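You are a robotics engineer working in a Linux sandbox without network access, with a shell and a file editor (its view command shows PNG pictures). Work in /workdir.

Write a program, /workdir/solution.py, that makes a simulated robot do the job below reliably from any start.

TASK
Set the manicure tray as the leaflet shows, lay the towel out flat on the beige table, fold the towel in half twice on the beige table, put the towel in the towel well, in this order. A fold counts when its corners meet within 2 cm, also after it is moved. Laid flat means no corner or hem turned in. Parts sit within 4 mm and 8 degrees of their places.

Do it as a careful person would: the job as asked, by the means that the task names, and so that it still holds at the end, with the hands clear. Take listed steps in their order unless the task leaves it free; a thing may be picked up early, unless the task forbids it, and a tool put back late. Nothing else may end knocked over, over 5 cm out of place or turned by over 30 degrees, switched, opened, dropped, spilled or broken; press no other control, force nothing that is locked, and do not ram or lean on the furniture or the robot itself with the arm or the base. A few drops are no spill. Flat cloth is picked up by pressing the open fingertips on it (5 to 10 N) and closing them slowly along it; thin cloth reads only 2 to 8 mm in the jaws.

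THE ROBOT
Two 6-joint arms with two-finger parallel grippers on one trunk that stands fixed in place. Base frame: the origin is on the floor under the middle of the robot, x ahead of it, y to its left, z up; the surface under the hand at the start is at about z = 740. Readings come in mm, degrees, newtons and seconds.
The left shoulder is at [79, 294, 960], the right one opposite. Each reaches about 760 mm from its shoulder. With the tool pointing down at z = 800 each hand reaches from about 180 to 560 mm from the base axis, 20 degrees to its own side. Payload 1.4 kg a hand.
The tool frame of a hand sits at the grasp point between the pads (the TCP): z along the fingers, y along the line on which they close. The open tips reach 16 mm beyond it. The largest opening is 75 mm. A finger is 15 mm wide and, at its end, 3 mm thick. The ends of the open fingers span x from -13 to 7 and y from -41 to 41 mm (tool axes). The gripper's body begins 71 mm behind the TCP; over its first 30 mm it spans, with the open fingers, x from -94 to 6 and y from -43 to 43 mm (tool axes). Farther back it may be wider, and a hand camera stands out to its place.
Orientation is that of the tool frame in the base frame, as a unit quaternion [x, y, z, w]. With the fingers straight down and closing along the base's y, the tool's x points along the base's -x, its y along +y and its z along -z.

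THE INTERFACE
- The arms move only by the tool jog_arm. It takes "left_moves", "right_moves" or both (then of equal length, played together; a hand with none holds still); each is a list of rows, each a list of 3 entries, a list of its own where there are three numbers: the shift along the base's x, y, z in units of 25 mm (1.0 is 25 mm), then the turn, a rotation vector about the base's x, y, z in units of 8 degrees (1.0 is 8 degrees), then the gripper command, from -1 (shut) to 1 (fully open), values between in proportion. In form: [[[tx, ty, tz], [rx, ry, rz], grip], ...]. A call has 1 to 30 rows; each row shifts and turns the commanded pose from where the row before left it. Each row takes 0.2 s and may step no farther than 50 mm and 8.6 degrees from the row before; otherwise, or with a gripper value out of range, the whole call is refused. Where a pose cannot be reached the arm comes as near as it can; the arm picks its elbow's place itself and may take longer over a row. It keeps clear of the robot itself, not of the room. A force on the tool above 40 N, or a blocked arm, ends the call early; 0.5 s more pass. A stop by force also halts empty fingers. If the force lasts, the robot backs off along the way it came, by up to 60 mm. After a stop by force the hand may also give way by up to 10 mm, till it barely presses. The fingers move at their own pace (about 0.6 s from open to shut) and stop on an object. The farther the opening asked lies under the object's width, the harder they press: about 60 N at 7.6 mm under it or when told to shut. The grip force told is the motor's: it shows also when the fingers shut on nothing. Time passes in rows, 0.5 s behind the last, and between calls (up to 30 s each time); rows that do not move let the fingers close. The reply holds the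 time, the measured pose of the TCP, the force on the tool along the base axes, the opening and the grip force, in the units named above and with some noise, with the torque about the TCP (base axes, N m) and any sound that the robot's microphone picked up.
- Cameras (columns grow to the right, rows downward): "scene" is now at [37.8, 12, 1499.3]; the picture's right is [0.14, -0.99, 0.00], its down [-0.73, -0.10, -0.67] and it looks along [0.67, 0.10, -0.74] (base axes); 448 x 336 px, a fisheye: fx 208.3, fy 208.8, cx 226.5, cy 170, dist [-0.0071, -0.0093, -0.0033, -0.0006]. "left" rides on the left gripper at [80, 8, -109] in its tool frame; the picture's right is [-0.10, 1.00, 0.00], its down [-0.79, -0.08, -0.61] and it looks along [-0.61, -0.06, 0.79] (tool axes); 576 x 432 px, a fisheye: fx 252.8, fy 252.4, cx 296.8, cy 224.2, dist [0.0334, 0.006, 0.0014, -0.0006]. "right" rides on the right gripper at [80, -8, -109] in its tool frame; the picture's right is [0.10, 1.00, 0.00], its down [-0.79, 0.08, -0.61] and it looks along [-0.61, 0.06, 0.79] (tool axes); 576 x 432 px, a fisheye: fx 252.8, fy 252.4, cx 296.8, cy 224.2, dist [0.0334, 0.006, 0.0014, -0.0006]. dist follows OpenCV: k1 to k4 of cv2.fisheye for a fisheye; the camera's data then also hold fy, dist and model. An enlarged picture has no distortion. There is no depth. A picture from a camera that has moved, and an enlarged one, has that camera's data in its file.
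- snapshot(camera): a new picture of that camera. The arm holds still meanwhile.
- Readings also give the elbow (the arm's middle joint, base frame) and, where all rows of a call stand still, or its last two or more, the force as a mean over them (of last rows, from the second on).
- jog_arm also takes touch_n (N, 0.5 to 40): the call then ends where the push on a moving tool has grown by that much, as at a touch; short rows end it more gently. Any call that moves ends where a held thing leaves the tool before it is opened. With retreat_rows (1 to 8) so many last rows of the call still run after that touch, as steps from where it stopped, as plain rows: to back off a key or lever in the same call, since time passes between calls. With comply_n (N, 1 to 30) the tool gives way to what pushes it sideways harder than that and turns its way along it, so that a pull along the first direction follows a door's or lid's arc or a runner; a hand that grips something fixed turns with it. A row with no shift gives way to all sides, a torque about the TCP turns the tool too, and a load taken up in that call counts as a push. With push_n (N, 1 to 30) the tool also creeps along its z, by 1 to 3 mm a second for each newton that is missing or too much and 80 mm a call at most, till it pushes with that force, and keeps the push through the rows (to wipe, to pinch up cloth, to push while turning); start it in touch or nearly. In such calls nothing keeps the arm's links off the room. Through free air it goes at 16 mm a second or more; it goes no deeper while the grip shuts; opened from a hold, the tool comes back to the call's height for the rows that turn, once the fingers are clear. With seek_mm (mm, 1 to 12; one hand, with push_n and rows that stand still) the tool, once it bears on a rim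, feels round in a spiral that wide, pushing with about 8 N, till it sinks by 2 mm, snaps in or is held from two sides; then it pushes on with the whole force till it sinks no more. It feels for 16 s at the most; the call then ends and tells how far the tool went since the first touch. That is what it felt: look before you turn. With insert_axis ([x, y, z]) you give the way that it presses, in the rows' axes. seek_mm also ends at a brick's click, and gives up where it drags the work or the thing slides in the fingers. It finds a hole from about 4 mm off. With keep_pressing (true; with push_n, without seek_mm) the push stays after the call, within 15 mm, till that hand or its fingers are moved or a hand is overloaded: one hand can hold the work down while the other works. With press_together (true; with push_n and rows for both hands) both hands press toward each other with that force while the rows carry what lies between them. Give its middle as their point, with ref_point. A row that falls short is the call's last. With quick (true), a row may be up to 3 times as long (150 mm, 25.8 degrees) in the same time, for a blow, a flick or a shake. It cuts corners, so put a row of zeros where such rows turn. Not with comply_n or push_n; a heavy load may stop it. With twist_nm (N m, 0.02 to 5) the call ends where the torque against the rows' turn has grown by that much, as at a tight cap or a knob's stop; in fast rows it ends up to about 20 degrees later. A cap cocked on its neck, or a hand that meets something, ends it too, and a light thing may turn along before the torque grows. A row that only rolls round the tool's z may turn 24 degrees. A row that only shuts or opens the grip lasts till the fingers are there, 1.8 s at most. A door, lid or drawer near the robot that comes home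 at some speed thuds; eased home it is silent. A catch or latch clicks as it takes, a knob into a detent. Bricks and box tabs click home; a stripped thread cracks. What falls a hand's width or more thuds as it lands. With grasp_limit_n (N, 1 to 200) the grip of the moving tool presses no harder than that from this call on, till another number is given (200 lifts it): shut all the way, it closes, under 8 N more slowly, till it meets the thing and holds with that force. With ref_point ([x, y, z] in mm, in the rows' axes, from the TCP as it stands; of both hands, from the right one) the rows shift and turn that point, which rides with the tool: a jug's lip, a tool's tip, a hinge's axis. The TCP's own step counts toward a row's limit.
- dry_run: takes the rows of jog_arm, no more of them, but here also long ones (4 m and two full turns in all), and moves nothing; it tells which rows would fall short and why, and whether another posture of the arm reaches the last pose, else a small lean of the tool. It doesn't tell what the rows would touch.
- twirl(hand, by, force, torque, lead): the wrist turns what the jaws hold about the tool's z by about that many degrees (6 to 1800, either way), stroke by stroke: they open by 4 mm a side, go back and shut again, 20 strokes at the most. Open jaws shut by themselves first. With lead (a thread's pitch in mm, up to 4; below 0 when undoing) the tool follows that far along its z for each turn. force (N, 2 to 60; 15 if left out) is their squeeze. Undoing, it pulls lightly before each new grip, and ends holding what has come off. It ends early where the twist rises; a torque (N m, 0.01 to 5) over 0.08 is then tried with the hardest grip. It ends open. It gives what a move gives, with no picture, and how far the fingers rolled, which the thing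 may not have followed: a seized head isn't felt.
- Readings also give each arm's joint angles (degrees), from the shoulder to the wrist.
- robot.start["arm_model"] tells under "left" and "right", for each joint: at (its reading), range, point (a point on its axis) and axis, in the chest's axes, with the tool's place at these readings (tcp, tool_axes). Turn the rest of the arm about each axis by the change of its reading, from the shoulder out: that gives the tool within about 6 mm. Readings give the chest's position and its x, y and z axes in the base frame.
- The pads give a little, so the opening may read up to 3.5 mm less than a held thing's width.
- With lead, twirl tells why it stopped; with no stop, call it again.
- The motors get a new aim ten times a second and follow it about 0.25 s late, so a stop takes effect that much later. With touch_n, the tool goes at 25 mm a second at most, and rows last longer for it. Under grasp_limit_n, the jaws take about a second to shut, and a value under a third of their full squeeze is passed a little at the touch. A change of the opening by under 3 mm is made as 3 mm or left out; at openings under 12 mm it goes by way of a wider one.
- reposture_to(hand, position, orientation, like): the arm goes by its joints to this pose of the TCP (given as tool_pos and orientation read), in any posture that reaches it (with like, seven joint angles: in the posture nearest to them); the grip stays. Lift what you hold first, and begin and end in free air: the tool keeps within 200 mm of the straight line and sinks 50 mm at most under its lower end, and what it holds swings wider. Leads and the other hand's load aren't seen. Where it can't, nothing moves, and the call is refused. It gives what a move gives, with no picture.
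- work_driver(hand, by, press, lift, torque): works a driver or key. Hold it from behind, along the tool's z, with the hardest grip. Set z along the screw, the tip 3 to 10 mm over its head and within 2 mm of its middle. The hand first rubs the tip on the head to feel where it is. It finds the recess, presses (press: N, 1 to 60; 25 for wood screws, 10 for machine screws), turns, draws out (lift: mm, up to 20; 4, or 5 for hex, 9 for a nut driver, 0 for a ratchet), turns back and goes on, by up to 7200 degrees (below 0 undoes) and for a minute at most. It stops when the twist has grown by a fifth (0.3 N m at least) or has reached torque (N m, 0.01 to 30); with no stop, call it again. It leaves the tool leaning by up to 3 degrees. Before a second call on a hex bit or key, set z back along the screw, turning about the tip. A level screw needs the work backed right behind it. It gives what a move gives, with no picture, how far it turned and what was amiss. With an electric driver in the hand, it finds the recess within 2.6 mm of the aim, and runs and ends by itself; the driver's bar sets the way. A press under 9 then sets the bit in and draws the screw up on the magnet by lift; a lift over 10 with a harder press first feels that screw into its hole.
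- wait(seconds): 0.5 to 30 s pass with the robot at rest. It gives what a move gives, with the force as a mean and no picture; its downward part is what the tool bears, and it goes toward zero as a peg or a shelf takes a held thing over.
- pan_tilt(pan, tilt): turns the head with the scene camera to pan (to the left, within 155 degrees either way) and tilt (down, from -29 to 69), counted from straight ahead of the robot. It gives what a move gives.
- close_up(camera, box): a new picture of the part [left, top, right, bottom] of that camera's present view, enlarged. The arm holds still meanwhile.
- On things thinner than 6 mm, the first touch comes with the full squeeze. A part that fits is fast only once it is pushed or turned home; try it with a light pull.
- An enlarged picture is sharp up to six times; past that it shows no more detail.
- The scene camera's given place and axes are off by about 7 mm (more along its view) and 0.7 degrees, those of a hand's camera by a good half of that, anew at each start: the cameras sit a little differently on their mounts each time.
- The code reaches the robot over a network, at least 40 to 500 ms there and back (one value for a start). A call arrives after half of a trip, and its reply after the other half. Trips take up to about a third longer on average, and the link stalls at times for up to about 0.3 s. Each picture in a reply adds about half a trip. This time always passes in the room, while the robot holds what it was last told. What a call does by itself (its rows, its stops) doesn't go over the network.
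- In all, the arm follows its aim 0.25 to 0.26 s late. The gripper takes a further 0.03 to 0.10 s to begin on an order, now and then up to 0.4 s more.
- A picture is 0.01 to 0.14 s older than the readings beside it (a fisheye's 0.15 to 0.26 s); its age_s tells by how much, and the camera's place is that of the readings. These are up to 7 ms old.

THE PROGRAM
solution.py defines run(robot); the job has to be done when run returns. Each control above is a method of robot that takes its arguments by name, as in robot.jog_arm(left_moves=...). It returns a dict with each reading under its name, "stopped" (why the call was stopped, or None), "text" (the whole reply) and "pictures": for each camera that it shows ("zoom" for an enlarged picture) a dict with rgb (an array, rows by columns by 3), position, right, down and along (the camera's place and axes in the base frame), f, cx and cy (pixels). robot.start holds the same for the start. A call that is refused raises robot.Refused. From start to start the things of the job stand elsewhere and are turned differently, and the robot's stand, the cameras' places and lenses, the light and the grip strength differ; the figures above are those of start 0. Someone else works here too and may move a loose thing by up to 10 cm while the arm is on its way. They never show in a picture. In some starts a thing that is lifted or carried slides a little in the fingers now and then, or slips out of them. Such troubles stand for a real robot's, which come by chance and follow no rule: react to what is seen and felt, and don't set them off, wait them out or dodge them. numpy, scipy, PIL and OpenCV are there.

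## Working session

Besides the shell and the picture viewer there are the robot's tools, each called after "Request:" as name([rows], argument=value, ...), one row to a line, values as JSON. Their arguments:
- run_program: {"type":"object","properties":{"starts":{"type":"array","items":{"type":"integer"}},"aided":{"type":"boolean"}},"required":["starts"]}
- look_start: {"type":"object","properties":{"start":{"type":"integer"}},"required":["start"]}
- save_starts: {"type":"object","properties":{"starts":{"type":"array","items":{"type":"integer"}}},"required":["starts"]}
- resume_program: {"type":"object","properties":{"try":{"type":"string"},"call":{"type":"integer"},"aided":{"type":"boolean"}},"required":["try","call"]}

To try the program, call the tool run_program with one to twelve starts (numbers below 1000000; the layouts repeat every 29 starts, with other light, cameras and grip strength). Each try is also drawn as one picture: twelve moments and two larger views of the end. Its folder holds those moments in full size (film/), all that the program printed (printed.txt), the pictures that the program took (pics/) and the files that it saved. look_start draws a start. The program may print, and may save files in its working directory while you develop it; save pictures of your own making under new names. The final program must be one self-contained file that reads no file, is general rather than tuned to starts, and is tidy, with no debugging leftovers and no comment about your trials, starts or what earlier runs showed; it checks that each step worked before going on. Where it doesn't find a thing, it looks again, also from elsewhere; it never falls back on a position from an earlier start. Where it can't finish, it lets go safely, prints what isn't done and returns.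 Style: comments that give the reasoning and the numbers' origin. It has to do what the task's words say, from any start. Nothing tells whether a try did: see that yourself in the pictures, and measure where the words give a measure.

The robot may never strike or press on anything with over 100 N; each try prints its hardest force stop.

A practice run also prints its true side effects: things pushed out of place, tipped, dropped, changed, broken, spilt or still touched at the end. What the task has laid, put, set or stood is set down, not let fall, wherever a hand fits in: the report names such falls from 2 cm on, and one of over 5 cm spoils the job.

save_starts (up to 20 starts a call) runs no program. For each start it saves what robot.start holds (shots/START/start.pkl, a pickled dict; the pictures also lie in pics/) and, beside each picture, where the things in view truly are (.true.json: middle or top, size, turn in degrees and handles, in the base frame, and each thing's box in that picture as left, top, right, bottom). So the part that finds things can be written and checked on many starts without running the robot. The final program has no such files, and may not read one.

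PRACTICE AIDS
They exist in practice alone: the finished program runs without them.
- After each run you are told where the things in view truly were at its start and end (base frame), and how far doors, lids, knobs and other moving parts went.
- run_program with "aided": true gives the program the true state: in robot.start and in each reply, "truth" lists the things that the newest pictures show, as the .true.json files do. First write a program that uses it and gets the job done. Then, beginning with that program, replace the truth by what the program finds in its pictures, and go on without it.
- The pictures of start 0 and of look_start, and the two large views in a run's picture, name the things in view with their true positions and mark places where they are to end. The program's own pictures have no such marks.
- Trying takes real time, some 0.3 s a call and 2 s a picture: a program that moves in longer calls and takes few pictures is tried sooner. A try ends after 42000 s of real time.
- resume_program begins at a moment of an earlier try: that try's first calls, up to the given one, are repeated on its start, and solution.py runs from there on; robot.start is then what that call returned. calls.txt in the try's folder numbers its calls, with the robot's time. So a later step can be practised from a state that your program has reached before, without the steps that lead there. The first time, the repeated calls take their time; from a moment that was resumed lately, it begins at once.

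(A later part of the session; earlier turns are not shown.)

```bash
cd /workdir && cat src/m_cloth.py; sed -n 255,272p src/n_towel.py; cat src/z_main.py
```

```text
CLOTH_Z = TABLE_Z + 4.0                         # the top of one layer
LAYER = 3.0                                     # one layer's thickness under a finger
# Let go from this height, a pinched loop springs open; on the table it would stay as a wave or roll under.
DROP = 34.0


class Pinch:
    """Where the hand stands as it closes on cloth.

    On a heap (no layers given) both fingers close on xy. At a hem the inner finger
    pins the layers at xy while the outer one sweeps along the table and pushes them up.
    If that one skims so many mm over the table, the layers under it stay where they are."""

    def __init__(self, xy, floor, inward, yaw, pitch, opening, layers, skim):
        self.xy, self.floor, self.inward, self.opening, self.layers, self.skim = np.array(xy[:2]), floor, inward, opening, layers, skim
        self.yaw, self.pitch, self.R, self.edge = yaw, pitch, tool_R(yaw, pitch), np.clip(0.6 * pitch - 3, -9, 6)
        self.hold = np.array([self.edge, 0.0, 13.0])        # where the cloth leaves the fingers (tool axes)
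        self.cost = self.askew = 0.0

    def pose(self, width):
        # A pile bunches under the tips as they squeeze it, so there the hand gives way by 5 mm.
        height = LAYER * max(self.layers, 1) + (self.layers > 4) * np.clip((38 - width) / 3, 0, 5)
        # The hand leans so that both fingers bear, till the cloth has buckled up between them.
        width = max(width, 5.0 + 2 * LAYER * self.layers)
        turn = rot(np.cross(self.inward, UP) * math.asin((LAYER * self.layers - self.skim) / max(width, 0.6 * self.opening)))
        middle = at(self.xy, self.floor + height) - turn @ self.inward * width / 2 * (self.layers > 0)
        return middle - turn @ self.R @ [self.edge, 0, TIP], turn @ self.R

    def hover(self):
        p, R = self.pose(self.opening)
        return p + 45 * UP, R

    def turned(self, inward):
        """The tool's axes once the cloth is turned, lying level, to run along inward."""
        return rz(direction(inward) - direction(self.inward) + self.askew) @ self.R

    def closing(self, inward):
        return direction(self.turned(inward)[:, 1])


class Postures:
    """Ways for an arm to hold cloth at about one point, with their costs."""

    def __init__(self, points, axes, joints, gaps, cost=None, shapes=None):
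        self.points, self.axes, self.joints, self.gaps, self.cost, self.shapes = points, axes, joints, gaps, cost, shapes


class Carriage:
    """The postures in which an arm can hold cloth along a way, and the best run through them."""

    PITCH, ROLL, SPIN = combinations([-20, -10, 0, 12, 25, 38, 50, 62, 75, 90], [-40, -25, -12, 0, 12, 25, 40], range(-108, 109, 18))
    # Where the hand has no room, the cloth may be held this far off the way.
    DODGES = np.array([[0, 0, 0], [0, 15, 8], [0, -15, 0], [0, 0, 25], [-30, 10, 0], [0, 15, 45], [-60, 15, 10], [0, 0, 75]], float)

    LEANS = np.array([ry(a) @ rx(b) for a in (-30, -20, -10, 0, 10, 20, 30) for b in (-12, 0, 12)])

    def __init__(self, room, arm, pinch, points, inward, level):
        self.layers = [Postures(points[:1], arm.pose()[1][None], arm.joints()[None], room.gaps_to_things(arm, [arm.joints()], 10.0)[0])]
        hold, wanted = pinch.hold, pinch.R if inward is None else pinch.turned(inward)
        for k, point in enumerate(points[1:], 1):
            R = np.vstack([tool_R(arm.heading(point), self.PITCH, self.ROLL) @ rz(self.SPIN), wanted @ self.LEANS])
            # Jaws that end turned against the cloth, or that slant it, leave it twisted.
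            late = (k / (len(points) - 1)) ** 4
            slant, turn = np.degrees(np.arccos(np.clip(R[:, 2] @ wanted[2], -1, 1))), wrap(direction(R[..., 1]) - direction(wanted[:, 1]))
            awkward = (0, late, 1)[level] * 0.025 * slant ** 2 + (inward is not None) * late * (0.02 * turn ** 2 + 0.5 * (level > 0) * np.abs(turn))
            found = []
            for dodge in self.DODGES:
                joints = arm.inverse(point + dodge - R @ hold, R)
                # Only postures that the arm can get to from the last point are worth testing.
                some = (arm.margin(joints) > 3) & (spatial.distance.cdist(joints, self.layers[-1].joints, "chebyshev").min(1) < 45)
                if some.any():
                    gaps, (centres, radii) = room.gaps_to_things(arm, joints[some], 10.0)
                    cost = awkward[some] + strain(arm, joints[some]) + nearness(gaps) + (0.4 + 0.6 * late) * np.linalg.norm(dodge)
                    best = np.argsort(cost)[:400]
                    found.append((np.tile(point + dodge, (len(best), 1)), R[some][best], joints[some][best], gaps[best],
                                  cost[best], centres[:, best].swapaxes(0, 1)))
                    if cost.min() < 25 + 0.7 * np.linalg.norm(dodge):
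                        break
            if not found:
                raise NoWay("the cloth cannot be carried so far")
            *columns, centres = map(np.concatenate, zip(*found))
            self.layers.append(Postures(*columns, (centres.swapaxes(0, 1), radii)))
        self.keys = self.shapes = None

    def choose(self, others=None, caution=0.0):
        """Picks tool axes that change little and keep clear of the other arm's shapes."""
        best, backs = np.zeros(1), []
        for k, (last, layer) in enumerate(zip(self.layers, self.layers[1:])):
            turn = np.arccos(np.clip((layer.axes.reshape(-1, 9) @ last.axes.reshape(-1, 9).T - 1) / 2, -1, 1))
            # The camera, 150 mm from the cloth, must not swing farther than there is room at both ends.
            swing = np.clip(150 * turn - np.clip(layer.gaps[:, None], 8, None) - np.clip(last.gaps, 8, None), 0, None)
            total = (best + 0.008 * np.degrees(turn) ** 2 + 0.05 * swing ** 2
                     + 0.002 * spatial.distance.cdist(layer.joints, last.joints, "sqeuclidean"))
            best = total.min(1) + layer.cost + (nearness(gaps_between(layer.shapes, others[k]) - caution) if others else 0)
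            backs.append(total.argmin(1))
        k, self.keys, self.shapes = best.argmin(), [], []
        for layer, back in zip(self.layers[:0:-1], backs[::-1]):
            self.keys.insert(0, (layer.points[k], layer.axes[k]))
            self.shapes.insert(0, (layer.shapes[0][:, k], layer.shapes[1]))
            k = back[k]
        self.keys.insert(0, (self.layers[0].points[0], self.layers[0].axes[0]))


class ClothHands:
    """Pinching, carrying and letting go of cloth with one hand or both."""

    def __init__(self, rig):
        self.rig, self.room = rig, rig.room
        self.held = {}                          # the pinch of each arm that holds cloth
        self.ends = {}                          # the pose in which each arm's last way was to end
        self.on_tray = False                    # whether the cloth lies on the tray, so that the tips must go there

    def pinches(self, arm, xy, inward, opening, layers=0, give=40, end=None, beside=(), skim=0.0):
        """The ways to pinch at xy, closing within give degrees of inward, the best first.

        With end, (place, inward), the wrist must also have room to turn the cloth that way;
        beside are the shapes of the other arm where that is to come."""
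        # At the steepest pitches the hand's rail or camera would meet the well's rim, and a pile would jam the fingers.
        found, pitches = [], (-20, -10, 0, 10, 20, 30, 38) + (-30, 44, 49) * (layers < 4.5 and not self.on_tray)
        for off, sense, pitch in zip(*combinations(range(-give, give + 1, 10), (-90, 90), pitches)):
            way, floors = rz(off) @ at(inward, 0), np.full(2, TABLE_Z)
            if self.on_tray:
                floors = self.room.floor(at(xy, 0) + np.outer([0, -1] if layers else [0.5, -0.5], way * opening), 10.0) - [0, skim]
            pinch = Pinch(xy, floors.max(), way, direction(way) + sense, pitch, opening, layers, skim)
            pinch.askew, pinch.cost = off, 16 * (off / max(give, 1)) ** 2 + 0.012 * pitch ** 2 * (1.5 if pitch < 0 else 1) + 3 * (pinch.floor - TABLE_Z)
            if end:
                pinch.cost += min(0.1 * max(abs(wrap(pinch.closing(end[1]) - 90 - arm.heading(end[0]))) - 95, 0) ** 2, 120)
            found.append(pinch)
        costs = np.array([pinch.cost for pinch in found])
        for width, poses in ((opening, [p.hover() for p in found]), (opening, [p.pose(opening) for p in found]),
                             (10.0, [p.pose(10.0) for p in found])):
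            joints = arm.inverse(*map(np.array, zip(*poses)))
            costs[arm.margin(joints) < 2] = np.inf
            some = costs < 300
            if some.any():
                gaps, shapes = self.room.gaps_to_things(arm, joints[some], width, ("tray",) * self.on_tray)
                for other in [self.room.other_arm(arm), *beside]:
                    gaps = np.minimum(gaps, gaps_between(shapes, other))
                costs[some] += (nearness(gaps) + strain(arm, joints[some])) / 3
        if end and layers and some.any():
            # A hand that has to slant to reach the end lets its corner fall some mm off, and a pile askew.
            R, holds = (np.array(column)[some] for column in zip(*[(pinch.turned(end[1]), pinch.hold) for pinch in found]))
            p = np.append(end[0], TABLE_Z + DROP)[:3] - np.einsum("kij,kj->ki", R, holds)
            joints = arm.inverse(p, R)
            costs[some] += np.minimum(nearness(self.room.gaps_to_things(arm, joints, 10.0)[0]) + strain(arm, joints), 20)
            costs[some] += 0.1 * layers * np.linalg.norm(arm.forward(joints)[0] - p, axis=1)
        for pinch, cost in zip(found, costs):
            pinch.cost = cost
        return [found[k] for k in np.argsort(costs) if costs[k] < 300]

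    def take(self, arm, xy, inward, opening, layers=0, give=40, end=None, beside=(), check=None, skim=0.0):
        """Pinches the cloth; jaws that stay empty try again, wider and deeper.

        A heap looks longer than it is by its height's shadow, so there they try nearer to the head."""
        for more in (0.0, 7.0, 14.0):
            deeper = xy + more * (inward if layers else -3 * unit(xy))
            ways = self.pinches(arm, deeper, inward, min(opening + more, 75.0), layers, give, end, beside, skim)
            for pinch in ways[:2] + ways[3::4][:4]:
                try:
                    down = [arm.inverse(*pinch.pose(mm)) for mm in (pinch.opening, 10.0)]
                    self.room.travel(arm, arm.inverse(*pinch.hover()), pinch.opening, then=down)
                    break
                except NoWay:
                    continue
            else:
                raise Trouble("the %s hand cannot get at the cloth" % arm.hand)
            if check and not more:
                check()
            self.held[arm] = pinch
            width = self.pinch(arm, pinch)
            # One layer mostly reads 4 to 6 mm, two read 7 or more, and four 9 or more.
            if (8.5 if layers > 4 and not more else EMPTY + 0.5) < width < (6.8 if skim and more < 14 else 12 + 2 * layers + 12 * self.on_tray):
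                return pinch
            skim += 2.5 * np.sign(skim * (width - 5))
            self.let_go({arm: np.zeros(2)}, width + 30)
            if width > 12:
                # From a thick bunch the towel would stand out sideways and sweep over the tray.
                raise Trouble("the %s hand took a whole bunch" % arm.hand)
        raise Trouble("the %s hand got no cloth" % arm.hand)

    def pinch(self, arm, pinch):
        """Presses the open tips on the cloth and closes them slowly; returns what the jaws read."""
        p, R = pinch.pose(pinch.opening)
        # The hand comes to rest in free air; loose layers stand twice as high as pressed ones.
        above = p + max(12, 8 + LAYER * pinch.layers) * UP
        arm.through([(above, R)], step=12.0)
        arm.settle(above, R, mm=1.5, tries=2)
        way = arm.commands(arm.solve(line([arm.pose(), (p, R)], 4.0)))
        push = arm.pressing([0, 0, -max(6.0, 3.5 + pinch.layers)])
        widths = list(np.arange(pinch.opening - 4, 4, -4.0)) + [0.0] * 3
        closing = arm.commands(arm.solve([pinch.pose(mm) for mm in widths]), arm.inverse(p, R))
        try:
            drive({arm: (way + [way[-1] + push * k for k in (0.5, 1, 1)] + [q + push for q in closing],
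                         [grip_for(mm) for mm in [pinch.opening] * (3 + len(way)) + widths])}, grasp_limit_n=200)
        except Trouble:
            if arm.opening > 0.65 * pinch.opening:
                raise
            # Cloth that bunches under the tips has stopped the hand, so the jaws go on closing a little higher up.
            widths = [mm for mm in widths if mm < arm.opening + EMPTY]
            closing = arm.commands(arm.solve([(p + 3 * UP, R) for p, R in map(pinch.pose, widths)]))
            drive({arm: (closing, [grip_for(mm) for mm in widths])})
        return arm.opening

    def holding(self, arm):
        p, R = arm.pose()
        return p + R @ self.held[arm].hold

    def plan_carry(self, ways, spacing, step, inward, level):
        """True joint angles for each row, {arm: joints}, that take the cloth along its ways."""
        points = {arm: np.vstack([self.holding(arm), way]) for arm, way in ways.items()}
        length = np.max([np.linalg.norm(np.diff(p, axis=0), axis=1) for p in points.values()], 0)
        marks = np.concatenate([[0.0]] + [k + np.linspace(0, 1, int(mm / spacing) + 2)[1:] for k, mm in enumerate(length)])
        runs = {arm: Carriage(self.room, arm, self.held[arm], np.array([np.interp(marks, np.arange(len(p)), c) for c in p.T]).T,
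                              inward and inward[arm], level) for arm, p in points.items()}
        first, second = list(runs.values())[0], list(runs.values())[-1]
        if first is second:
            first.choose([self.room.other_arm(*ways)] * len(marks), self.room.caution)
        else:
            # Each arm in turn makes the best of where the other has chosen to be.
            second.choose()
            for one, other in ((first, second), (second, first)) * 2:
                one.choose(other.shapes, self.room.caution)
        keys = {arm: run.keys for arm, run in runs.items()}
        rows = np.max([[max(mm / step, deg / 6.0, 0.5) for mm, deg in map(pose_gap, way[:-1], way[1:])] for way in keys.values()], 0)
        ends = np.r_[0, np.cumsum(rows)]
        # Speed rises over the first three rows and falls over the last three, so that the cloth swings little.
        count = int(ends[-1]) + 4
        speed = np.minimum(1, np.minimum(np.arange(count) + 1, count - np.arange(count)) / 4)
        times = np.interp(np.cumsum(speed) / speed.sum() * ends[-1], ends, np.arange(len(ends)))
        poses = {arm: [between(way[k], way[k + 1], t - k) for t in times for k in [min(int(t), len(way) - 2)]] for arm, way in keys.items()}
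        return {arm: arm.solve([(p - R @ self.held[arm].hold, R) for p, R in way]) for arm, way in poses.items()}

    def cleared(self, arm, joints):
        """The way, bent round what it would graze between its planned points; None if 40 mm do not suffice."""
        need = min(self.room.gaps_to_things(arm, [arm.joints()], 10.0)[0][0], 6.0) - 5

        def lacks(way):
            return np.maximum(need - self.room.gaps_to_things(arm, way, 10.0)[0], 0) + 100 * (arm.margin(way) < -2)

        joints = np.array(joints)
        for _ in range(5):
            if not lacks(joints).any():
                return list(joints)
            (p, R), bump = arm.forward(joints), np.exp(-((np.arange(len(joints)) - lacks(joints).argmax()) / 3.0) ** 2)
            joints = min((arm.inverse(p + np.outer(bump, d), R) for d in 10 * np.vstack([np.eye(3), -np.eye(3)])), key=lambda way: lacks(way).sum())
        return None

    def carry(self, ways, step=20.0, inward=None, level=0, still=2, exact=False):
        """Takes the held cloth through points, {arm: points}, the hands in step with each other.

        With inward, {arm: direction}, the hands turn the cloth so; with level 1 it ends level, with 2 it stays so.
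        With exact, nothing moves unless they can end within 18 mm and 15 degrees of what is asked."""
        for caution, spacing in ((0.0, 65.0), (10.0, 40.0), (24.0, 28.0)):
            with self.room.careful(caution):
                joints = self.plan_carry(ways, spacing, step, inward, level)
            joints = {arm: self.cleared(arm, way) for arm, way in joints.items()}
            if all(joints.values()) and allowed(joints):
                break
        else:
            raise NoWay("no clear way to carry the cloth")
        for arm, way in joints.items() if exact else ():
            (p, R), pinch = arm.forward(way[-1]), self.held[arm]
            if np.linalg.norm(p + R @ pinch.hold - ways[arm][-1]) > 18 or abs(wrap(direction(R[:, 1]) - pinch.closing(inward[arm]))) > 15:
                raise NoWay("the hand cannot bring the cloth there")
        commands = {arm: arm.commands(way) for arm, way in joints.items()}
        self.ends = {arm: arm.forward(way[-1]) for arm, way in joints.items()}
        drive({arm: (way + way[-1:] * still, [arm.grip] * (len(way) + still)) for arm, way in commands.items()})
        if min(arm.opening for arm in ways) < EMPTY:
            raise Trouble("the cloth slipped out")

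    def settle(self):
        """Makes up for what the hands have fallen short of the end of their last way."""
        for arm, pose in self.ends.items():
            arm.settle(*pose, mm=1.5, tries=2)

    def set_down(self, arm, point, inward, pull=0.0, skip=()):
        """Undoes the pinch on a pile: the inner finger pins it on this point, so that no layer slides as the hems fall.

        Meanwhile the hand moves outward by pull. Where it has no room for all that, it lets go from where it is."""
        pinch, R = self.held[arm], arm.pose()[1]
        way, widths = R[:, 1] * np.sign(R[:2, 1] @ inward), list(np.arange(arm.opening, 64, 5.0)) + [64.0] * 2
        # The hand leans as it opens, so that the outer finger keeps clear of what lies beneath.
        for first, last in ((0.0, 0.12), (0.1, 0.25), (0.25, 0.4)):
            turns = [(t, rot(np.cross(at(inward, 0), UP) * (-first - (last - first) * t - math.asin(way[2])))) for t in np.linspace(0, 1, len(widths))]
            poses = [(point - pull * t * at(inward, 0) - turn @ (way * mm / 2 + R @ [pinch.edge, 0, TIP]), turn @ R) for mm, (t, turn) in zip(widths, turns)]
            down, up = line([arm.pose(), poses[0]], 5.0) + poses[:1], [(poses[-1][0] + mm * UP, poses[-1][1]) for mm in (5, 15, 30, 45, 60)]
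            joints = arm.inverse(*map(np.array, zip(*(down + poses + up))))
            gaps = [self.room.gaps(arm, some, mm, skip).min() for some, mm in ((joints[:len(down)], 10.0), (joints[-6:], widths[-1]))]
            if arm.margin(joints).min() >= 0 and min(gaps) >= 2:
                break
        else:
            return self.let_go({arm: -inward})
        shares = [0] * (len(down) - 1) + [0.5] + [1] * len(poses) + [0] * len(up)
        drive({arm: (arm.commands(joints) + np.outer(shares, arm.pressing([0, 0, -3.0])),
                     [arm.grip] * (len(down) + 1) + [grip_for(mm) for mm in widths[1:] + widths[-1:] * len(up)])})
        del self.held[arm]

    def let_go(self, ways, opening=50.0, wipe=0.0):
        """Opens with the inner finger at rest, then wipes the hem outward and rises; {arm: outward}."""
        plans = {}
        for arm, outward in ways.items():
            p, R = arm.pose()
            out = at(outward, 0)
            spread = (opening - arm.opening) / 2 * abs(R[:, 1] @ out)
            offsets = [out * spread * t for t in (0.2, 0.5, 0.8, 1, 1)] + [out * (spread + wipe * t) + 8 * UP for t in (0, 0.33, 0.66, 1)]
            offsets += [offsets[-1] + mm * UP for mm in (10, 25, 45)]
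            joints = [arm.joints()]
            least = min(self.room.gaps(arm, joints, opening)[0] - 1, 12.0)
            for d in offsets:
                # Where a thing or a joint's limit is in the way, the hand only rises.
                here = arm.forward(joints[-1])[0]
                for q in (arm.inverse(p + d, R), arm.inverse(at(here, p[2] + d[2]), R), joints[-1]):
                    if arm.margin(q) > 0 and self.room.gaps(arm, [q], opening)[0] > least:
                        break
                joints.append(q)
            widths = arm.opening + (opening - arm.opening) * np.minimum(1, np.arange(1, len(joints)) / 3.5)
            plans[arm] = arm.commands(joints[1:]), [grip_for(mm) for mm in widths]
            self.held.pop(arm, None)
        drive(plans)

    def set_back(self, outline, corner, along, outward):
        """How far the top layer's edge lies behind the outermost one, beside a corner of the folded towel.

        Its shadow ends in the innermost rise of light; with none in sight, the edges are flush."""
        u, v = ((outline.points - corner) @ np.c_[along, outward]).T
        places, depths = np.arange(18.0, 46.0), np.arange(-3, 34, 0.5)
        edge = np.array([v[np.abs(u - mm) < 1.5].max() for mm in places])
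        points = corner + places[:, None, None] * along + (edge[:, None] - depths)[..., None] * outward
        light = cv2.remap(log_colour(self.plan.rgb).mean(-1), self.plan.to_px(points).astype(np.float32), None, cv2.INTER_LINEAR)
        rise = 2 * ndimage.gaussian_filter1d(light.mean(0), 2, order=1)
        edges = depths[(rise == ndimage.maximum_filter1d(rise, 5)) & (rise > 0.03) & (depths > 2.5)]
        # It lies about 8.5 mm higher, and so seems to lean away from the head, which is 750 mm up. Its blur adds 1.7 mm.
        return max(edges, default=0.0) + 8.5 * (corner - HEAD) @ outward / 750 - 1.7

    def is_flat(self, outline):
        sizes = np.sort(outline.rectangle()[2])
        return (sum(tip.crisp for tip in outline.tips()) == 4 and outline.area > 0.92 * sizes.prod()


def run(robot):
    rig, undone = Rig(robot), ["setting the tray", "laying the towel flat, folding it and putting it in the well"]
    try:
        rig.calibrate()
        setting = Setting(rig)
        setting.set_all()
        if setting.held:
            raise Trouble("a part cannot be set down anywhere")
        setting.make_room()
        setting.stand_file_up()
        try:
            undone[1:] = [] if Folding(setting).finish() else ["bringing the towel's corners within 2 cm of each other"]
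        except Trouble as trouble:
            print("Stopped:", trouble)
        # The work beside the tray may have shaken it, so the parts are looked at once more.
        upright = setting.stand_file_up()
        rig.rest_both()
        setting.check_set()
        undone[:1] = ["standing the %s in its hole" % name for name in ORDER if not setting.is_set(name) or (name == "file" and not upright)]
    except (Trouble, robot.Refused) as trouble:
        print("Stopped:", trouble)
    with contextlib.suppress(Trouble, robot.Refused):
        rig.rest_both()
    print("Not done: %s." % "; ".join(undone) if undone else "Done.")
```

```bash
cd /workdir && cat tools/devcloth.py exp26.py exp41.py exp40.py sm.sh; cat tools/eg.py; cat /tmp/ed.py
```

```text
def show(robot,rig,tag,zoom=True):
    rig.overview(); t=robot.truth['towel']; c=np.array(t['own_corners'])
    if zoom:
        m=np.array(t['centre'],float); rig.close_view(m+np.array([[-200,-200,0],[200,200,0],[-200,200,0],[200,-200,0]]))
    print(tag,'call',robot.n,'t',robot.t,c.astype(int).tolist(),'open',t['lies_open'],'top',t['top_z'],'sides',np.linalg.norm(c-np.roll(c,-1,0),axis=1).astype(int))
    return np.array([mine(rig,robot,p) for p in c])
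def mine(rig,robot,p):
    t=robot.truth['manicure tray']; return rz(rig.tray[2]-t['yaw'])@(np.array(p,float)-[t['centre'][0],t['centre'][1],0])+[rig.tray[0],rig.tray[1],0]
def P(*a): return np.array(a,float)
def pinch(a,xy,R,opening=38,force=5,z=757):
    g=np.r_[xy[:2],z+40]; g0=opening/37.5-1
    a.through([(g+[0,0,50],R),(g,R)],grip=g0); a.settle(g,R,mm=2,tries=2)
    a.through([(np.r_[g[:2],z],R)],step=8,still=1)
    base=a.q+a.lag; d=a.pressing([0,0,-force])
    a._send([base+d*.5,base+d,base+d]+[base+d]*10,[g0]*3+list(np.linspace(g0,-1,8))+[-1,-1]); print('pinch',a.pose()[0],a.force,a.opening)
def load_cal(robot):
    rig=Rig(robot)
    for l,r,fix,head,tray in CALS:
        if np.linalg.norm(np.r_[l,r]-np.r_[robot.start['left_tool_pos'],robot.start['right_tool_pos']])<3:
            for a,f in zip(rig.arms.values(),fix): a.set_fix(np.array(f))
            rig.head_fix=tuple(np.array(h) for h in head); robot.pan_tilt(pan=0,tilt=60)
            rig.rest_both()
            rig.overview(); rig.set_tray(np.array(tray)); rig.find_table(); return rig
    rig.calibrate(); checkpoint(robot,'cal',rig)
    pickle.dump((robot.start['left_tool_pos'],robot.start['right_tool_pos'],[a.fix for a in rig.arms.values()],rig.head_fix,rig.tray),open('cal.pkl','wb'))
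    return rig
_n=[0]
def seen(robot,T,tag,o=None):
    o=o or T.look(); t=robot.truth['towel']; c=np.array([mine(T.rig,robot,p) for p in t['own_corners']])
    print(tag,'call',robot.n,'t',int(robot.t),c.astype(int).tolist(),'open',t['lies_open'],'top',t['top_z'],'sides',np.linalg.norm(c-np.roll(c,-1,0),axis=1).astype(int),'area',int(o.area/100),'rect',o.rectangle()[2].round())
    D=spatial.distance.pdist(c[:,:2])
    if 'fold' in tag or 'well' in tag: n=o.rectangle()[1]; print('   GAPS',D.round(),((c-c[c[:,2].argmin()])[:,:2]@np.c_[n,left_of(n)]).round().astype(int).tolist(),c[:,2].astype(int))
    im=T.plan.rgb.copy(); px=lambda p: tuple(T.plan.to_px(p).round().astype(int).tolist())
    for t in o.tips(): cv2.line(im,px(t.xy-4*t.inward),px(t.xy-16*t.inward),(0,255,0) if t.crisp else (255,255,0),2)
    for k,p in enumerate(c): cv2.circle(im,px(p),3+3*k,(255,0,0),1)
    im=np.ascontiguousarray(im.transpose(1,0,2)[::-1,::-1]); im=cv2.resize(im,None,fx=.7,fy=.7,interpolation=cv2.INTER_AREA); cv2.putText(im,tag,(3,14),0,.5,(255,255,255),1)
    _n[0]+=1; cv2.imwrite('t%02d.png'%_n[0],im[...,::-1]); pickle.dump((T.plan.rgb,T.plan.low,o.points,c),open('t%02d.pkl'%_n[0],'wb'))
    return o,c
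def corners(robot,rig): return np.array([mine(rig,robot,p) for p in robot.truth['towel']['own_corners']])
def rescue(T,e):
    print(' TROUBLE',e)
    for a in (T.left,T.right):
        p,R=a.pose()
        if p[2]<1150:
            a.jaws(40)
            try: a.through([(p+40*UP,R)])
            except Trouble: pass
def true_solids(rig,robot):
    for n,t in robot.truth.items():
        if n in ('manicure tray','towel','beige table','towel well') or 'centre' not in t: continue
        c=mine(rig,robot,t['centre']); s=np.array(t['size'])/2
        if t.get('tilt',0)>5: s[:]=s.max()
        rig.room.solids[n]=Solid(c,rz(t['yaw']),s)
    R,p=tray_pose(rig.tray)
    for n,h in dict(lotion=99,cleanser=84,block=85,file=110,cup=42,jar=44,pot=36,pusher=112).items():
        x,y,r,_=HOLES[n]; rig.room.solids['set '+n]=Solid(p+R@[x,y,6+h/2],R,[r+2,r+2,h/2],True)
def film(rig,tag):
    v=rig.overview(); im=cv2.resize(v.rgb[90:336,60:300],None,fx=1.5,fy=1.5,interpolation=cv2.INTER_CUBIC); cv2.putText(im,tag,(3,14),0,.5,(255,255,255),1)
    _n[0]+=1; cv2.imwrite('t%02d.png'%_n[0],im[...,::-1])
def fences(a,b): m=at((a[:2]+b[:2])/2,0); return (m,unit(at(a[:2]-b[:2],0))),(m,unit(at(b[:2]-a[:2],0)))
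def handpic(a,tag,size=60):
    v=a.look(); p,R=a.pose(); z=a.look_closely(v,p+R[:,2]*14+np.array([[size,0,0],[-size,0,0],[0,size,0],[0,-size,0]]),0)
    im=cv2.resize(z.rgb,(380,380),interpolation=cv2.INTER_AREA); cv2.putText(im,tag,(3,14),0,.5,(255,255,255),1)
    _n[0]+=1; cv2.imwrite('t%02d.png'%_n[0],im[...,::-1])

def spy(robot,T,pics=True):
    look=T.look; H=T.hands; pinch=H.pinch; k=[0]
    def look2(*a):
        o=look(*a); seen(robot,T,str(getattr(T,'last',None)),o); k[0]+=1; checkpoint(robot,'%d'%robot.n,T.rig); return o
    def pinch2(a,p,*args):
        w=pinch(a,p,*args); print(' pinch',a.hand,p.xy,'L',p.layers,'op',p.opening,'cost %.0f yaw %.0f tilt %.0f'%(p.cost,direction(p.R[:,1])-90,math.degrees(math.acos(min(1,-p.R[2,2])))),'->',w)
        if pics and p.layers: handpic(a,'%s L%d %.1f'%(a.hand,p.layers,w))
        return w
    T.look=look2; H.pinch=pinch2
def blockers(rig,arm,q,op=50,lim=45):
    C,r=arm_shapes(arm,[q],op); c=C[0,0]; out={n:(round((s.distance(c)-r).min()),int((s.distance(c)-r).argmin())) for n,s in list(rig.room.solids.items())+[('body%d'%k,b) for k,b in enumerate(rig.room.body)] if (s.distance(c)-r).min()<lim}
    g=gaps_between((C,r),rig.room.other_arm(arm))[0]
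    if g<lim: out['arm']=round(g)
    return out
def tell_stops(rig):
    global drive
    d=drive
    def drive(plans,**k):
        try: d(plans,**k)
        except Trouble as e:
            print('  STOP',str(e)[:150],[(a.hand,a.joints().round().tolist(),blockers(rig,a,a.joints(),a.opening)) for a in rig.arms.values()]); raise
def watch(robot,T):
    H=T.hands; let_go=H.let_go; carry=H.carry; last={}
    def carry2(ways,*a,**k):
        carry(ways,*a,**k)
        inward=a[1] if len(a)>1 else None
        for arm,w in ways.items():
            R=arm.pose()[1]; W=H.held[arm].turned(inward[arm]) if inward else R
            last[arm]='%s miss %s slant %.0f yaw %.0f'%(arm.hand[0],(H.holding(arm)-w[-1]).round().astype(int).tolist(),math.degrees(math.acos(min(1,R[2]@W[2]))),wrap(direction(R[:,1])-direction(W[:,1])))
    def let2(ways,*a,**k):
        if getattr(T,'last','') in ('first_fold','second_fold','put_in_well','lay_flat'):
            T.rig.overview(); print('  let',[last.get(x) for x in ways],[H.holding(x)[:2].round().astype(int).tolist() for x in ways],corners(robot,T.rig).round().astype(int).tolist())
        let_go(ways,*a,**k)
    set_down=H.set_down
    def set2(arm,*a,**k):
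        T.rig.overview(); print('  let',[last.get(arm)],[H.holding(arm)[:2].round().astype(int).tolist()],corners(robot,T.rig).round().astype(int).tolist())
        H.let_go=lambda *a,**k:(print('  DROPPED'),let_go(*a,**k))
        try: set_down(arm,*a,**k)
        finally: H.let_go=let2
    H.carry=carry2; H.let_go=let2; H.set_down=set2
def capped(T,N):
    look=T.look; n=[0]
    def f(*a):
        o=look(*a); n[0]+=1
        if n[0]>=N and T.last!='put_in_well': raise SystemError('cap')
        return o
    T.look=f
def slide(T,xy,vec,force,top=7,opening=40):
    a=T.left; R=tool_R(wrap(direction(vec),180),0); p=at(xy,TABLE_Z+TIP+top)
    T.rig.room.travel(a,a.inverse(p+45*UP,R),opening); a.through([(p+12*UP,R)],step=12); a.settle(p+12*UP,R,mm=1.5,tries=2)
    way=a.commands(a.solve(line([a.pose(),(p,R)],4.0))); push=a.pressing([0,0,-force])
    drive({a:(way+[way[-1]+push*k for k in (.5,1,1)],[a.grip]*(len(way)+3))}); p0=a.pose()[0]; f0=a.force; aim=np.zeros(2); log=[]
    for _ in range(4):
        miss=vec-(a.pose()[0]-p0)[:2]
        if np.linalg.norm(miss)<1.5: break
        way=a.commands(a.solve(line([(p+at(aim,0),R),(p+at(aim+miss,0),R)],3.0)),a.inverse(p+at(aim,0),R)); aim=aim+miss
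        drive({a:([q+push for q in way+way[-1:]*2],[a.grip]*(len(way)+2))}); log.append((a.pose()[0]-p0).round(1).tolist())
    here=a.pose()[0]; a.through([(here+10*UP,R),(here+45*UP,R)],step=5)
    print(' slide',xy,vec,force,'z %.1f'%(p0[2]-TABLE_Z-TIP),f0,log)
NAMES=dict(cleanser='cleanser bottle',lotion='hand lotion bottle',file='salon file',block='shine block',jar='cuticle cream jar',cup='soaking cup',pusher='cuticle pusher',pot='dappen pot')
def pack(s): return dict(view=s.view.__dict__,table=s.table,doubt=s.doubt,fingers=s.fingers and (s.fingers[0].__dict__,s.fingers[1].astype(np.uint8)))
def pose_of(t): return t and (t.p,t.R,t.quality)
def record(robot,S,keep=True):
    F=S.finder; rig=S.rig; n=[0]; cur={}
    def dump(tag,**d):
        n[0]+=1
        if keep: pickle.dump(dict(d,solids={k:v.__dict__ for k,v in rig.room.solids.items()},tray=rig.tray,front=rig.front,side=rig.side,truth=dict(robot.truth)),open('r%03d_%s.pkl'%(n[0],tag),'wb'))
    def wrap_(o,name,f):
        g=getattr(o,name); setattr(o,name,lambda *a,**k: f(g,*a,**k))
    def vs(name,p):
        t=robot.truth[NAMES[name]]; return '%s tilt %.0f/%d q %.2f'%((p.middle-mine(rig,robot,t['centre'])).round().astype(int).tolist(),p.tilt,t['tilt'],p.quality) if p else None
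    def search(g,name,sights,low,high):
        p=g(name,sights,low,high)
        if cur.get('sights') is not sights: cur['sights']=sights; dump('survey',sights=[pack(s) for s in sights],low=low,high=high)
        t=robot.truth[NAMES[name]]
        if n[0]>1 or not p or p.quality<.4 or abs(p.tilt-t['tilt'])>5 or np.linalg.norm(p.middle-mine(rig,robot,t['centre']))>9: print(' found',name,vs(name,p))
        return p
    wrap_(F,'search',search)
    def closer(g,*a): cur['close']=g(*a); return cur['close']
    wrap_(F,'closer',closer)
    def look_again(g,arm,name,s):
        before=F.parts[name]; p=None
        try: p=g(arm,name,s); return p
        finally:
            dump('pick_'+name,sight=pack(cur['close']),guess=pose_of(before),found=pose_of(p),tool=arm.pose())
            print('  look',p and '%s tilt %.0f q %.2f'%(p.middle-before.middle,p.tilt,p.quality))
    wrap_(S,'look_again',look_again)
    def pick(g,name,m):
        cur['name']=name; z=m.part.R.T@m.pose[1]
        print(name,'t %d call %d'%(robot.t,robot.n),m.arm.hand,'cost %.0f lean %.0f width %.0f/%.0f'%(m.cost,math.degrees(math.atan2(-z[2,0],-z[2,2])),m.width,m.opening),'STOP%d'%m.goal.tilt if np.linalg.norm(m.goal.p-S.hole(name).p)>1 else ''); return g(name,m)
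    wrap_(S,'pick',pick)
    for a in rig.arms.values():
        def jaws(g,o,*x,**k):
            w=g(o,*x,**k)
            if o==0 and 'name' in cur and k.get('grasp_limit_n',0)<30: print('  grip',w)
            return w
        wrap_(a,'jaws',jaws)
    def see_held(g,arm):
        before=S.held; s=g(arm); h=S.held; dump('held_'+cur['name'],sight=pack(cur['close']),guess=pose_of(before),found=pose_of(h),tool=arm.pose(),opening=arm.opening,filled=S.filled()); turn=np.degrees(rotvec(h.R@before.R.T))
        if h is before or np.linalg.norm(h.p-before.p)>2.5 or np.linalg.norm(turn)>3: print('  held op %.1f'%arm.opening,'foot',h.p-before.p,'turn',turn,'SAME' if h is before else '')
        return s
    wrap_(S,'see_held',see_held)
    def see_tray(g,sight,name):
        fit=fit_tray(sight.view,rig.tray,S.filled()+[name],near=True); R,p=sight.view.R@fit.R,sight.view.p+sight.view.R@fit.t; d=S.hole(name,(R,p)).p-S.hole(name).p
        if fit.count<100 or fit.share<.55 or np.linalg.norm(d)>3: print('  tray n %d share %.2f'%(fit.count,fit.share),d)
        return g(sight,name)
    wrap_(S,'see_tray',see_tray)
    def lower(g,arm,p,R):
        ok=g(arm,p,R); print('  lower','P'*ok[1],arm.pose()[0]-p); return ok
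    wrap_(S,'lower',lower)
    def footed(g,part,sights):
        p=g(part,sights); name=[n for n in SHAPES if SHAPES[n] is part.shape][0]
        if name=='file' or p.quality<.3:
            dump('set_'+name,sight=pack(sights[0]),guess=pose_of(part),found=pose_of(p)); t=robot.truth[NAMES[name]]
            print('   true',name,(mine(rig,robot,t['centre'])-S.hole(name).middle).round(1),t['tilt'])
        return p
    wrap_(F,'footed',footed)
def report(robot,S):
    S.rig.rest_both(); S.rig.overview(); S.rig.close_view(S.rig.tray_corners(),12); out=[]
    for n in ORDER:
        t=robot.truth[NAMES[n]]; d=mine(S.rig,robot,t['centre'])-S.hole(n).middle
        if np.linalg.norm(d)>3.5 or t['tilt']>5: out.append((n,d.round().tolist(),t['tilt']))
    print('PARTS t %d'%robot.t,'OK' if not out else out)
def fake_set(rig,robot):
    S=Setting(rig); true_solids(rig,robot); S.finder.find_board()
    for k in [k for k in rig.room.solids if k.startswith('set ') or k=='manicure board']: del rig.room.solids[k]
    for n in ORDER: S.finder.note(n,S.hole(n))
    return S

def judge(F,force=0):
    true=F.is_true; left=[force]
    def is_true(o):
        v=F.first_fold_error(o) if F.folds==1 else F.second_fold_gap(o); aim=F.aim; ok=true(o)
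        print('  judge fold',F.folds,'%.1f'%v,'aim %.1f'%aim,ok)
        if ok and F.folds==2 and left[0]: left[0]-=1; print('  judge FORCED'); return False
        return ok
    F.is_true=is_true
_choose=Folding.choose
def _choose2(F,*a):
    r=_choose(F,*a); F.towel.last=r and r[0].__name__; return r
Folding.choose=_choose2
def run(robot):
    robot=Counted(robot); rig=load_cal(robot); tell_stops(rig); S=fake_set(rig,robot)
    try:
        S.make_room(); F=Folding(S); T=F.towel; F.follow_tray(); spy(robot,T,False); watch(robot,T)
        print('site',T.site.origin,'%.0f'%direction(T.site.ahead),'fold',F.side,F.site.origin,'%.0f'%direction(F.site.ahead),rig.front,rig.side); capped(T,10)
        F.finish(); print('DONE')
    except (Trouble,SystemError) as e: print('TROUBLE',e)
    except Exception:
        import traceback; print('EXC',traceback.format_exc()[-700:])
def run(robot):
    robot=Counted(robot); rig=load_cal(robot); tell_stops(rig); S=fake_set(rig,robot)
    try:
        S.make_room(); F=Folding(S); T=F.towel; F.follow_tray(); spy(robot,T,False); watch(robot,T); judge(F); true=F.is_true; F.is_true=lambda o: true(o) or True
        print('site',T.site.origin,'%.0f'%direction(T.site.ahead),'fold',F.side,F.site.origin,'%.0f'%direction(F.site.ahead),rig.front,rig.side); capped(T,8)
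        F.finish(); print('DONE')
    except (Trouble,SystemError) as e: print('TROUBLE',e)
    except Exception:
        import traceback; print('EXC',traceback.format_exc()[-700:])
def side_cam(T,xy):
    a=T.right; best=None
    for d in (230,270,320):
        for z in (800,840,880,920):
            for off in (0,-25,25,-45):
                h=a.heading(xy)+off; p=at(xy-d*rz(h)[:2,0],z); q=a.inverse(p,tool_R(h,75))
                if a.margin(q)>3 and T.rig.room.gaps(a,[q],10.,ORDER)[0]>15: return T.rig.room.travel(a,q,10.,skip=ORDER)
def sidepic(T,xy,tag,z=790):
    a=T.right; v=a.look(); s=125
    im=a.look_closely(v,at(xy,z)+np.array([[s,0,0],[-s,0,0],[0,s,0],[0,-s,0]]),0).rgb
    im=cv2.resize(im[::-1,::-1] if v.R[2,1]>0 else im,(440,440*im.shape[0]//im.shape[1]),interpolation=cv2.INTER_AREA); cv2.putText(im,tag,(3,14),0,.5,(255,255,255),1)
    _n[0]+=1; cv2.imwrite('s%02d.png'%_n[0],im[...,::-1])
def state(robot,T,o,order=None):
    c=corners(robot,T.rig); mid,sz,turn=cv2.minAreaRect(o.points.astype(np.float32)); u=rz(turn)[:2,0]; v=left_of(u)
    if sz[0]<sz[1]: u,v=v,u
    r=np.array(mid)-c[:,:2].mean(0); A=np.c_[u*np.sign(r@u),-v*np.sign(r@v)]
    order=np.argsort(c[:,2]) if order is None else order
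    return order,(c[order[1:]]-c[order[0]])[:,:2]@A,spatial.distance.pdist(c[:,:2]).max(),np.array(mid),A.T,np.sort(sz)[::-1]
import copy
def unpinch(H,arm,point,inward,pull=0.,force=3.,leans=(.05,-.15),wide=70.):
    pinch, R = H.held[arm], arm.pose()[1]; sign=np.sign(R[:2, 1] @ inward); A=np.c_[at(inward,0),at(left_of(inward),0),UP]
    way, widths = R[:, 1] * sign, list(np.arange(arm.opening, wide, 5.0)) + [wide] * 2
    turns = [rot(np.cross(at(inward, 0), UP) * (lean - math.asin(way[2]))) for lean in np.linspace(*leans, len(widths))]
    poses = [(point - k*at(inward,0) - turn @ (way * mm / 2 + R @ [pinch.edge, 0, TIP]), turn @ R) for mm, turn,k in zip(widths, turns,np.linspace(0,pull,len(widths)))]
    down, up = line([arm.pose(), poses[0]], 5.0) + poses[:1]*2, [(poses[-1][0] + mm * UP, poses[-1][1]) for mm in (5, 15, 30, 45, 60)]
    push=arm.pressing([0,0,-force]); log=[]; robot=H.rig.robot; H.rig.overview(); c0=corners(robot,H.rig); k0=c0[:,2].argmin()
    def tip():
        p,R=arm.pose(); H.rig.overview(); log.append(((p+R@[pinch.edge,sign*arm.opening/2,TIP]-point)@A).round().astype(int).tolist()+[int(round((corners(robot,H.rig)-c0)[k0]@A[:,0]))])
    drive({arm:(arm.commands(arm.solve(down))+np.outer([0]*(len(down)-2)+[.5,1],push),[arm.grip]*len(down))}); tip()
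    drive({arm:(arm.commands(arm.solve(poses),arm.inverse(*poses[0]))+push[None],[grip_for(w) for w in widths[1:]+widths[-1:]])}); tip()
    drive({arm:(arm.commands(arm.solve(up),arm.inverse(*poses[-1])),[arm.grip]*len(up))}); tip(); print('   tips',log)
    del H.held[arm]
def transfer(T,S,pic,goal,leads,floor,edge=0,shift=0.,D=58.,release=None,drop=36.):
    _,_,_,m,A,sz=S; H=T.hands; a=T.left
    inward,across,L=A[0],A[1],sz[0]
    if edge==2: d=A[0]*sz[0]-A[1]*sz[1]; L=np.linalg.norm(d)-6; inward=unit(d); across=left_of(inward)
    hand=np.sign(across@left_of(inward))
    lever,hang=L/2-D,L-D; hold=m-lever*inward+shift*across,inward,min(D+15,75),4.7,10; landings=[]
    for lead in leads or [-inward]:
        g=goal+shift*hand*left_of(-lead)
        way=[at(g+(lever-back*hang)*lead,floor+up*hang+drop) for back,up in LANDING]; way[0][2]=floor+hang+92
        end=max(way[1:],key=lambda point: np.linalg.norm(point[:2]-LEFT_SHOULDER)),-lead
        landings.append((min((p.cost for p in H.pinches(a,*hold,end)),default=np.inf)+25*len(landings),way,end))
    landings.sort(key=lambda l:l[0])
    if landings[0][0]>150: raise Trouble('no pinch')
    p=H.take(a,*hold,landings[0][2]); w=a.opening; pic('pinched %.1f'%w); over=hold[0]+.6*hang*inward
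    H.carry({a:[at(hold[0]+10*inward,TABLE_Z+50),at(over,TABLE_Z+hang+15),at(over,TABLE_Z+hang+90)]},14,{a:inward},2); pic('lifted',850)
    for _,way,(_,inw) in landings:
        with contextlib.suppress(NoWay):
            H.carry({a:way[:1]},14,{a:inw},2); H.carry({a:way[1:]},12,{a:inw},2,exact=True); pic('down'); miss=(H.holding(a)-way[-1]).round().astype(int).tolist()
            if release: unpinch(H,a,at(way[-1],floor+14),inw,**release)
            else: H.let_go({a:-inw})
            return 'w %.1f pitch %d cost %.0f'%(w,p.pitch,p.cost)+(' lead %d %s'%(round(-inw@leads[0]),miss) if leads else '')
    raise Trouble('no way')
def _set(H,arm,point,inward,skip=()):
    try: unpinch(H,arm,point,inward,leans=(0,-.1))
    except NoWay: print('DROPPED'); H.let_go({arm:-inward})
ClothHands.set_down=_set
def series(robot,F,variants,pics):
    T=F.towel; o=T.look(); S=state(robot,T,o); spot=S[3]; print('START',S[1].round().astype(int).tolist(),'%.0f'%S[2],S[5].round())
    for name,k in variants:
        well=name[0]=='W'; on=pics and not well
        def pic(tag,z=790):
            if on: sidepic(T,T.hands.holding(T.left)[:2] if T.hands.held else spot,name+' '+tag,z)
            elif pics: film(T.rig,tag)
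        if on:
            with contextlib.suppress(Trouble): side_cam(T,S[3])
        lw=-F.to_holes if k.get('edge',0) else left_of(F.to_holes)
        where=(F.well,[lw,-lw],TABLE_Z+TRAY_FLOOR) if well else (spot,None,TABLE_Z)
        try: note=transfer(T,S,pic,*where,**k); pic('after')
        except Trouble as e:
            note='TROUBLE %s'%str(e)[:80]; T.put_down()
            if 'no pinch' in note: print('VAR',name,note); continue
        T.last=name; o=T.look(); N=state(robot,T,o,S[0])
        print('VAR',name,'delta',(N[1]-S[1]).round().astype(int).tolist(),'gap %.0f -> %.0f'%(S[2],N[2]),N[5].round(),'top',robot.truth['towel']['top_z'],'miss',((N[3]-where[0])@N[4].T).round(),note,'t %d'%robot.t); S=N
        if S[2]>45 or well: break
_choose3=Folding.choose
def _choose4(F,*a):
    r=_choose3(F,*a)
    if F.folds==2: raise KeyError
    return r
Folding.choose=_choose4
def trial(robot,V,pics):
    robot=Counted(robot); rig=load_cal(robot); tell_stops(rig); S=fake_set(rig,robot)
    try:
        S.make_room(); F=Folding(S); T=F.towel; F.follow_tray(); spy(robot,T,False); F.is_true=lambda o: True; look=T.look; capped(T,8); print('side',F.side)
        try: F.finish()
        except KeyError: T.look=look; series(robot,F,V,pics)
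    except (Trouble,SystemError) as e: print('TROUBLE',e)
    except Exception:
        import traceback; print('EXC',traceback.format_exc()[-900:])
def run(robot):
    pin=dict(pull=12.,leans=(0,-.1))
    V=[('Dd',dict(edge=2,D=62.)),('Hp',dict(shift=15,release=pin)),('Dp',dict(edge=2,D=62.,release=pin)),('H35d',dict(shift=35)),('H35p',dict(shift=35,release=pin))]
    k=int(robot.start['left_tool_pos'][0]*10)%5
    trial(robot,(V*3)[k:k+5]+[('WH',dict(shift=15,release=pin))],True)
#!/bin/bash
# one-line summaries of a batch
cd /workdir; b=${1:-$(ls runs | tail -1 | cut -c1-3)}; date
for d in $(ls -d runs/${b}_* | sort -t t -k3 -n); do s=${d#*start}; echo "== $s (L$((s%29))): $(grep -E ' call [0-9]+ t [0-9]+ \[\[' $d/log.txt | awk '{printf "%s ", $1}')"
grep -E 'PARTS|^Tray|STOP |EXC|CAP|^Towel|^Stopped|^Done|^Not done|DONE|TROUBLE' $d/log.txt | cut -c1-110 | tr '\n' '|'; echo
python3 - $d <<'P'
import sys,re
L=open(sys.argv[1]+'/log.txt').read().split('\n'); o=[]
for a,b in zip(L,L[1:]):
    if b.startswith('   GAPS'):
        g=sorted(map(float,re.search(r'\[(.*?)\]',b).group(1).split())); o.append('%s %d'%(a.split()[0][:6],g[1] if a.startswith('first') else g[-1]))
print('   gaps',*o)
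P
done
import sys,numpy as np,itertools
for l in sys.stdin:
    v=list(map(float,l.split()))
    if not v: continue
    c=np.array(v[1:]).reshape(4,3); d=lambda i,j,n=2: np.linalg.norm((c[i]-c[j])[:n])
    print(int(v[0]),'L%d'%(v[0]%29),'strict %.1f'%max(d(i,j) for i,j in itertools.combinations(range(4),2)),'adjacent',[round(d(i,(i+1)%4)) for i in range(4)],'from mean %.1f'%np.linalg.norm(c[:,:2]-c[:,:2].mean(0),axis=1).max(),'3D %.0f'%max(d(i,j,3) for i,j in itertools.combinations(range(4),2)))
def sub(f,a,b,n=1):
    s=open(f).read(); assert a in s,(f,a[:60]); open(f,'w').write(s.replace(a,b) if n==0 else s.replace(a,b,n))
def cut(f,a,b,new):
    s=open(f).read(); i=s.index(a); j=s.index(b,i) if b else len(s); open(f,'w').write(s[:i]+new+s[j:])
```

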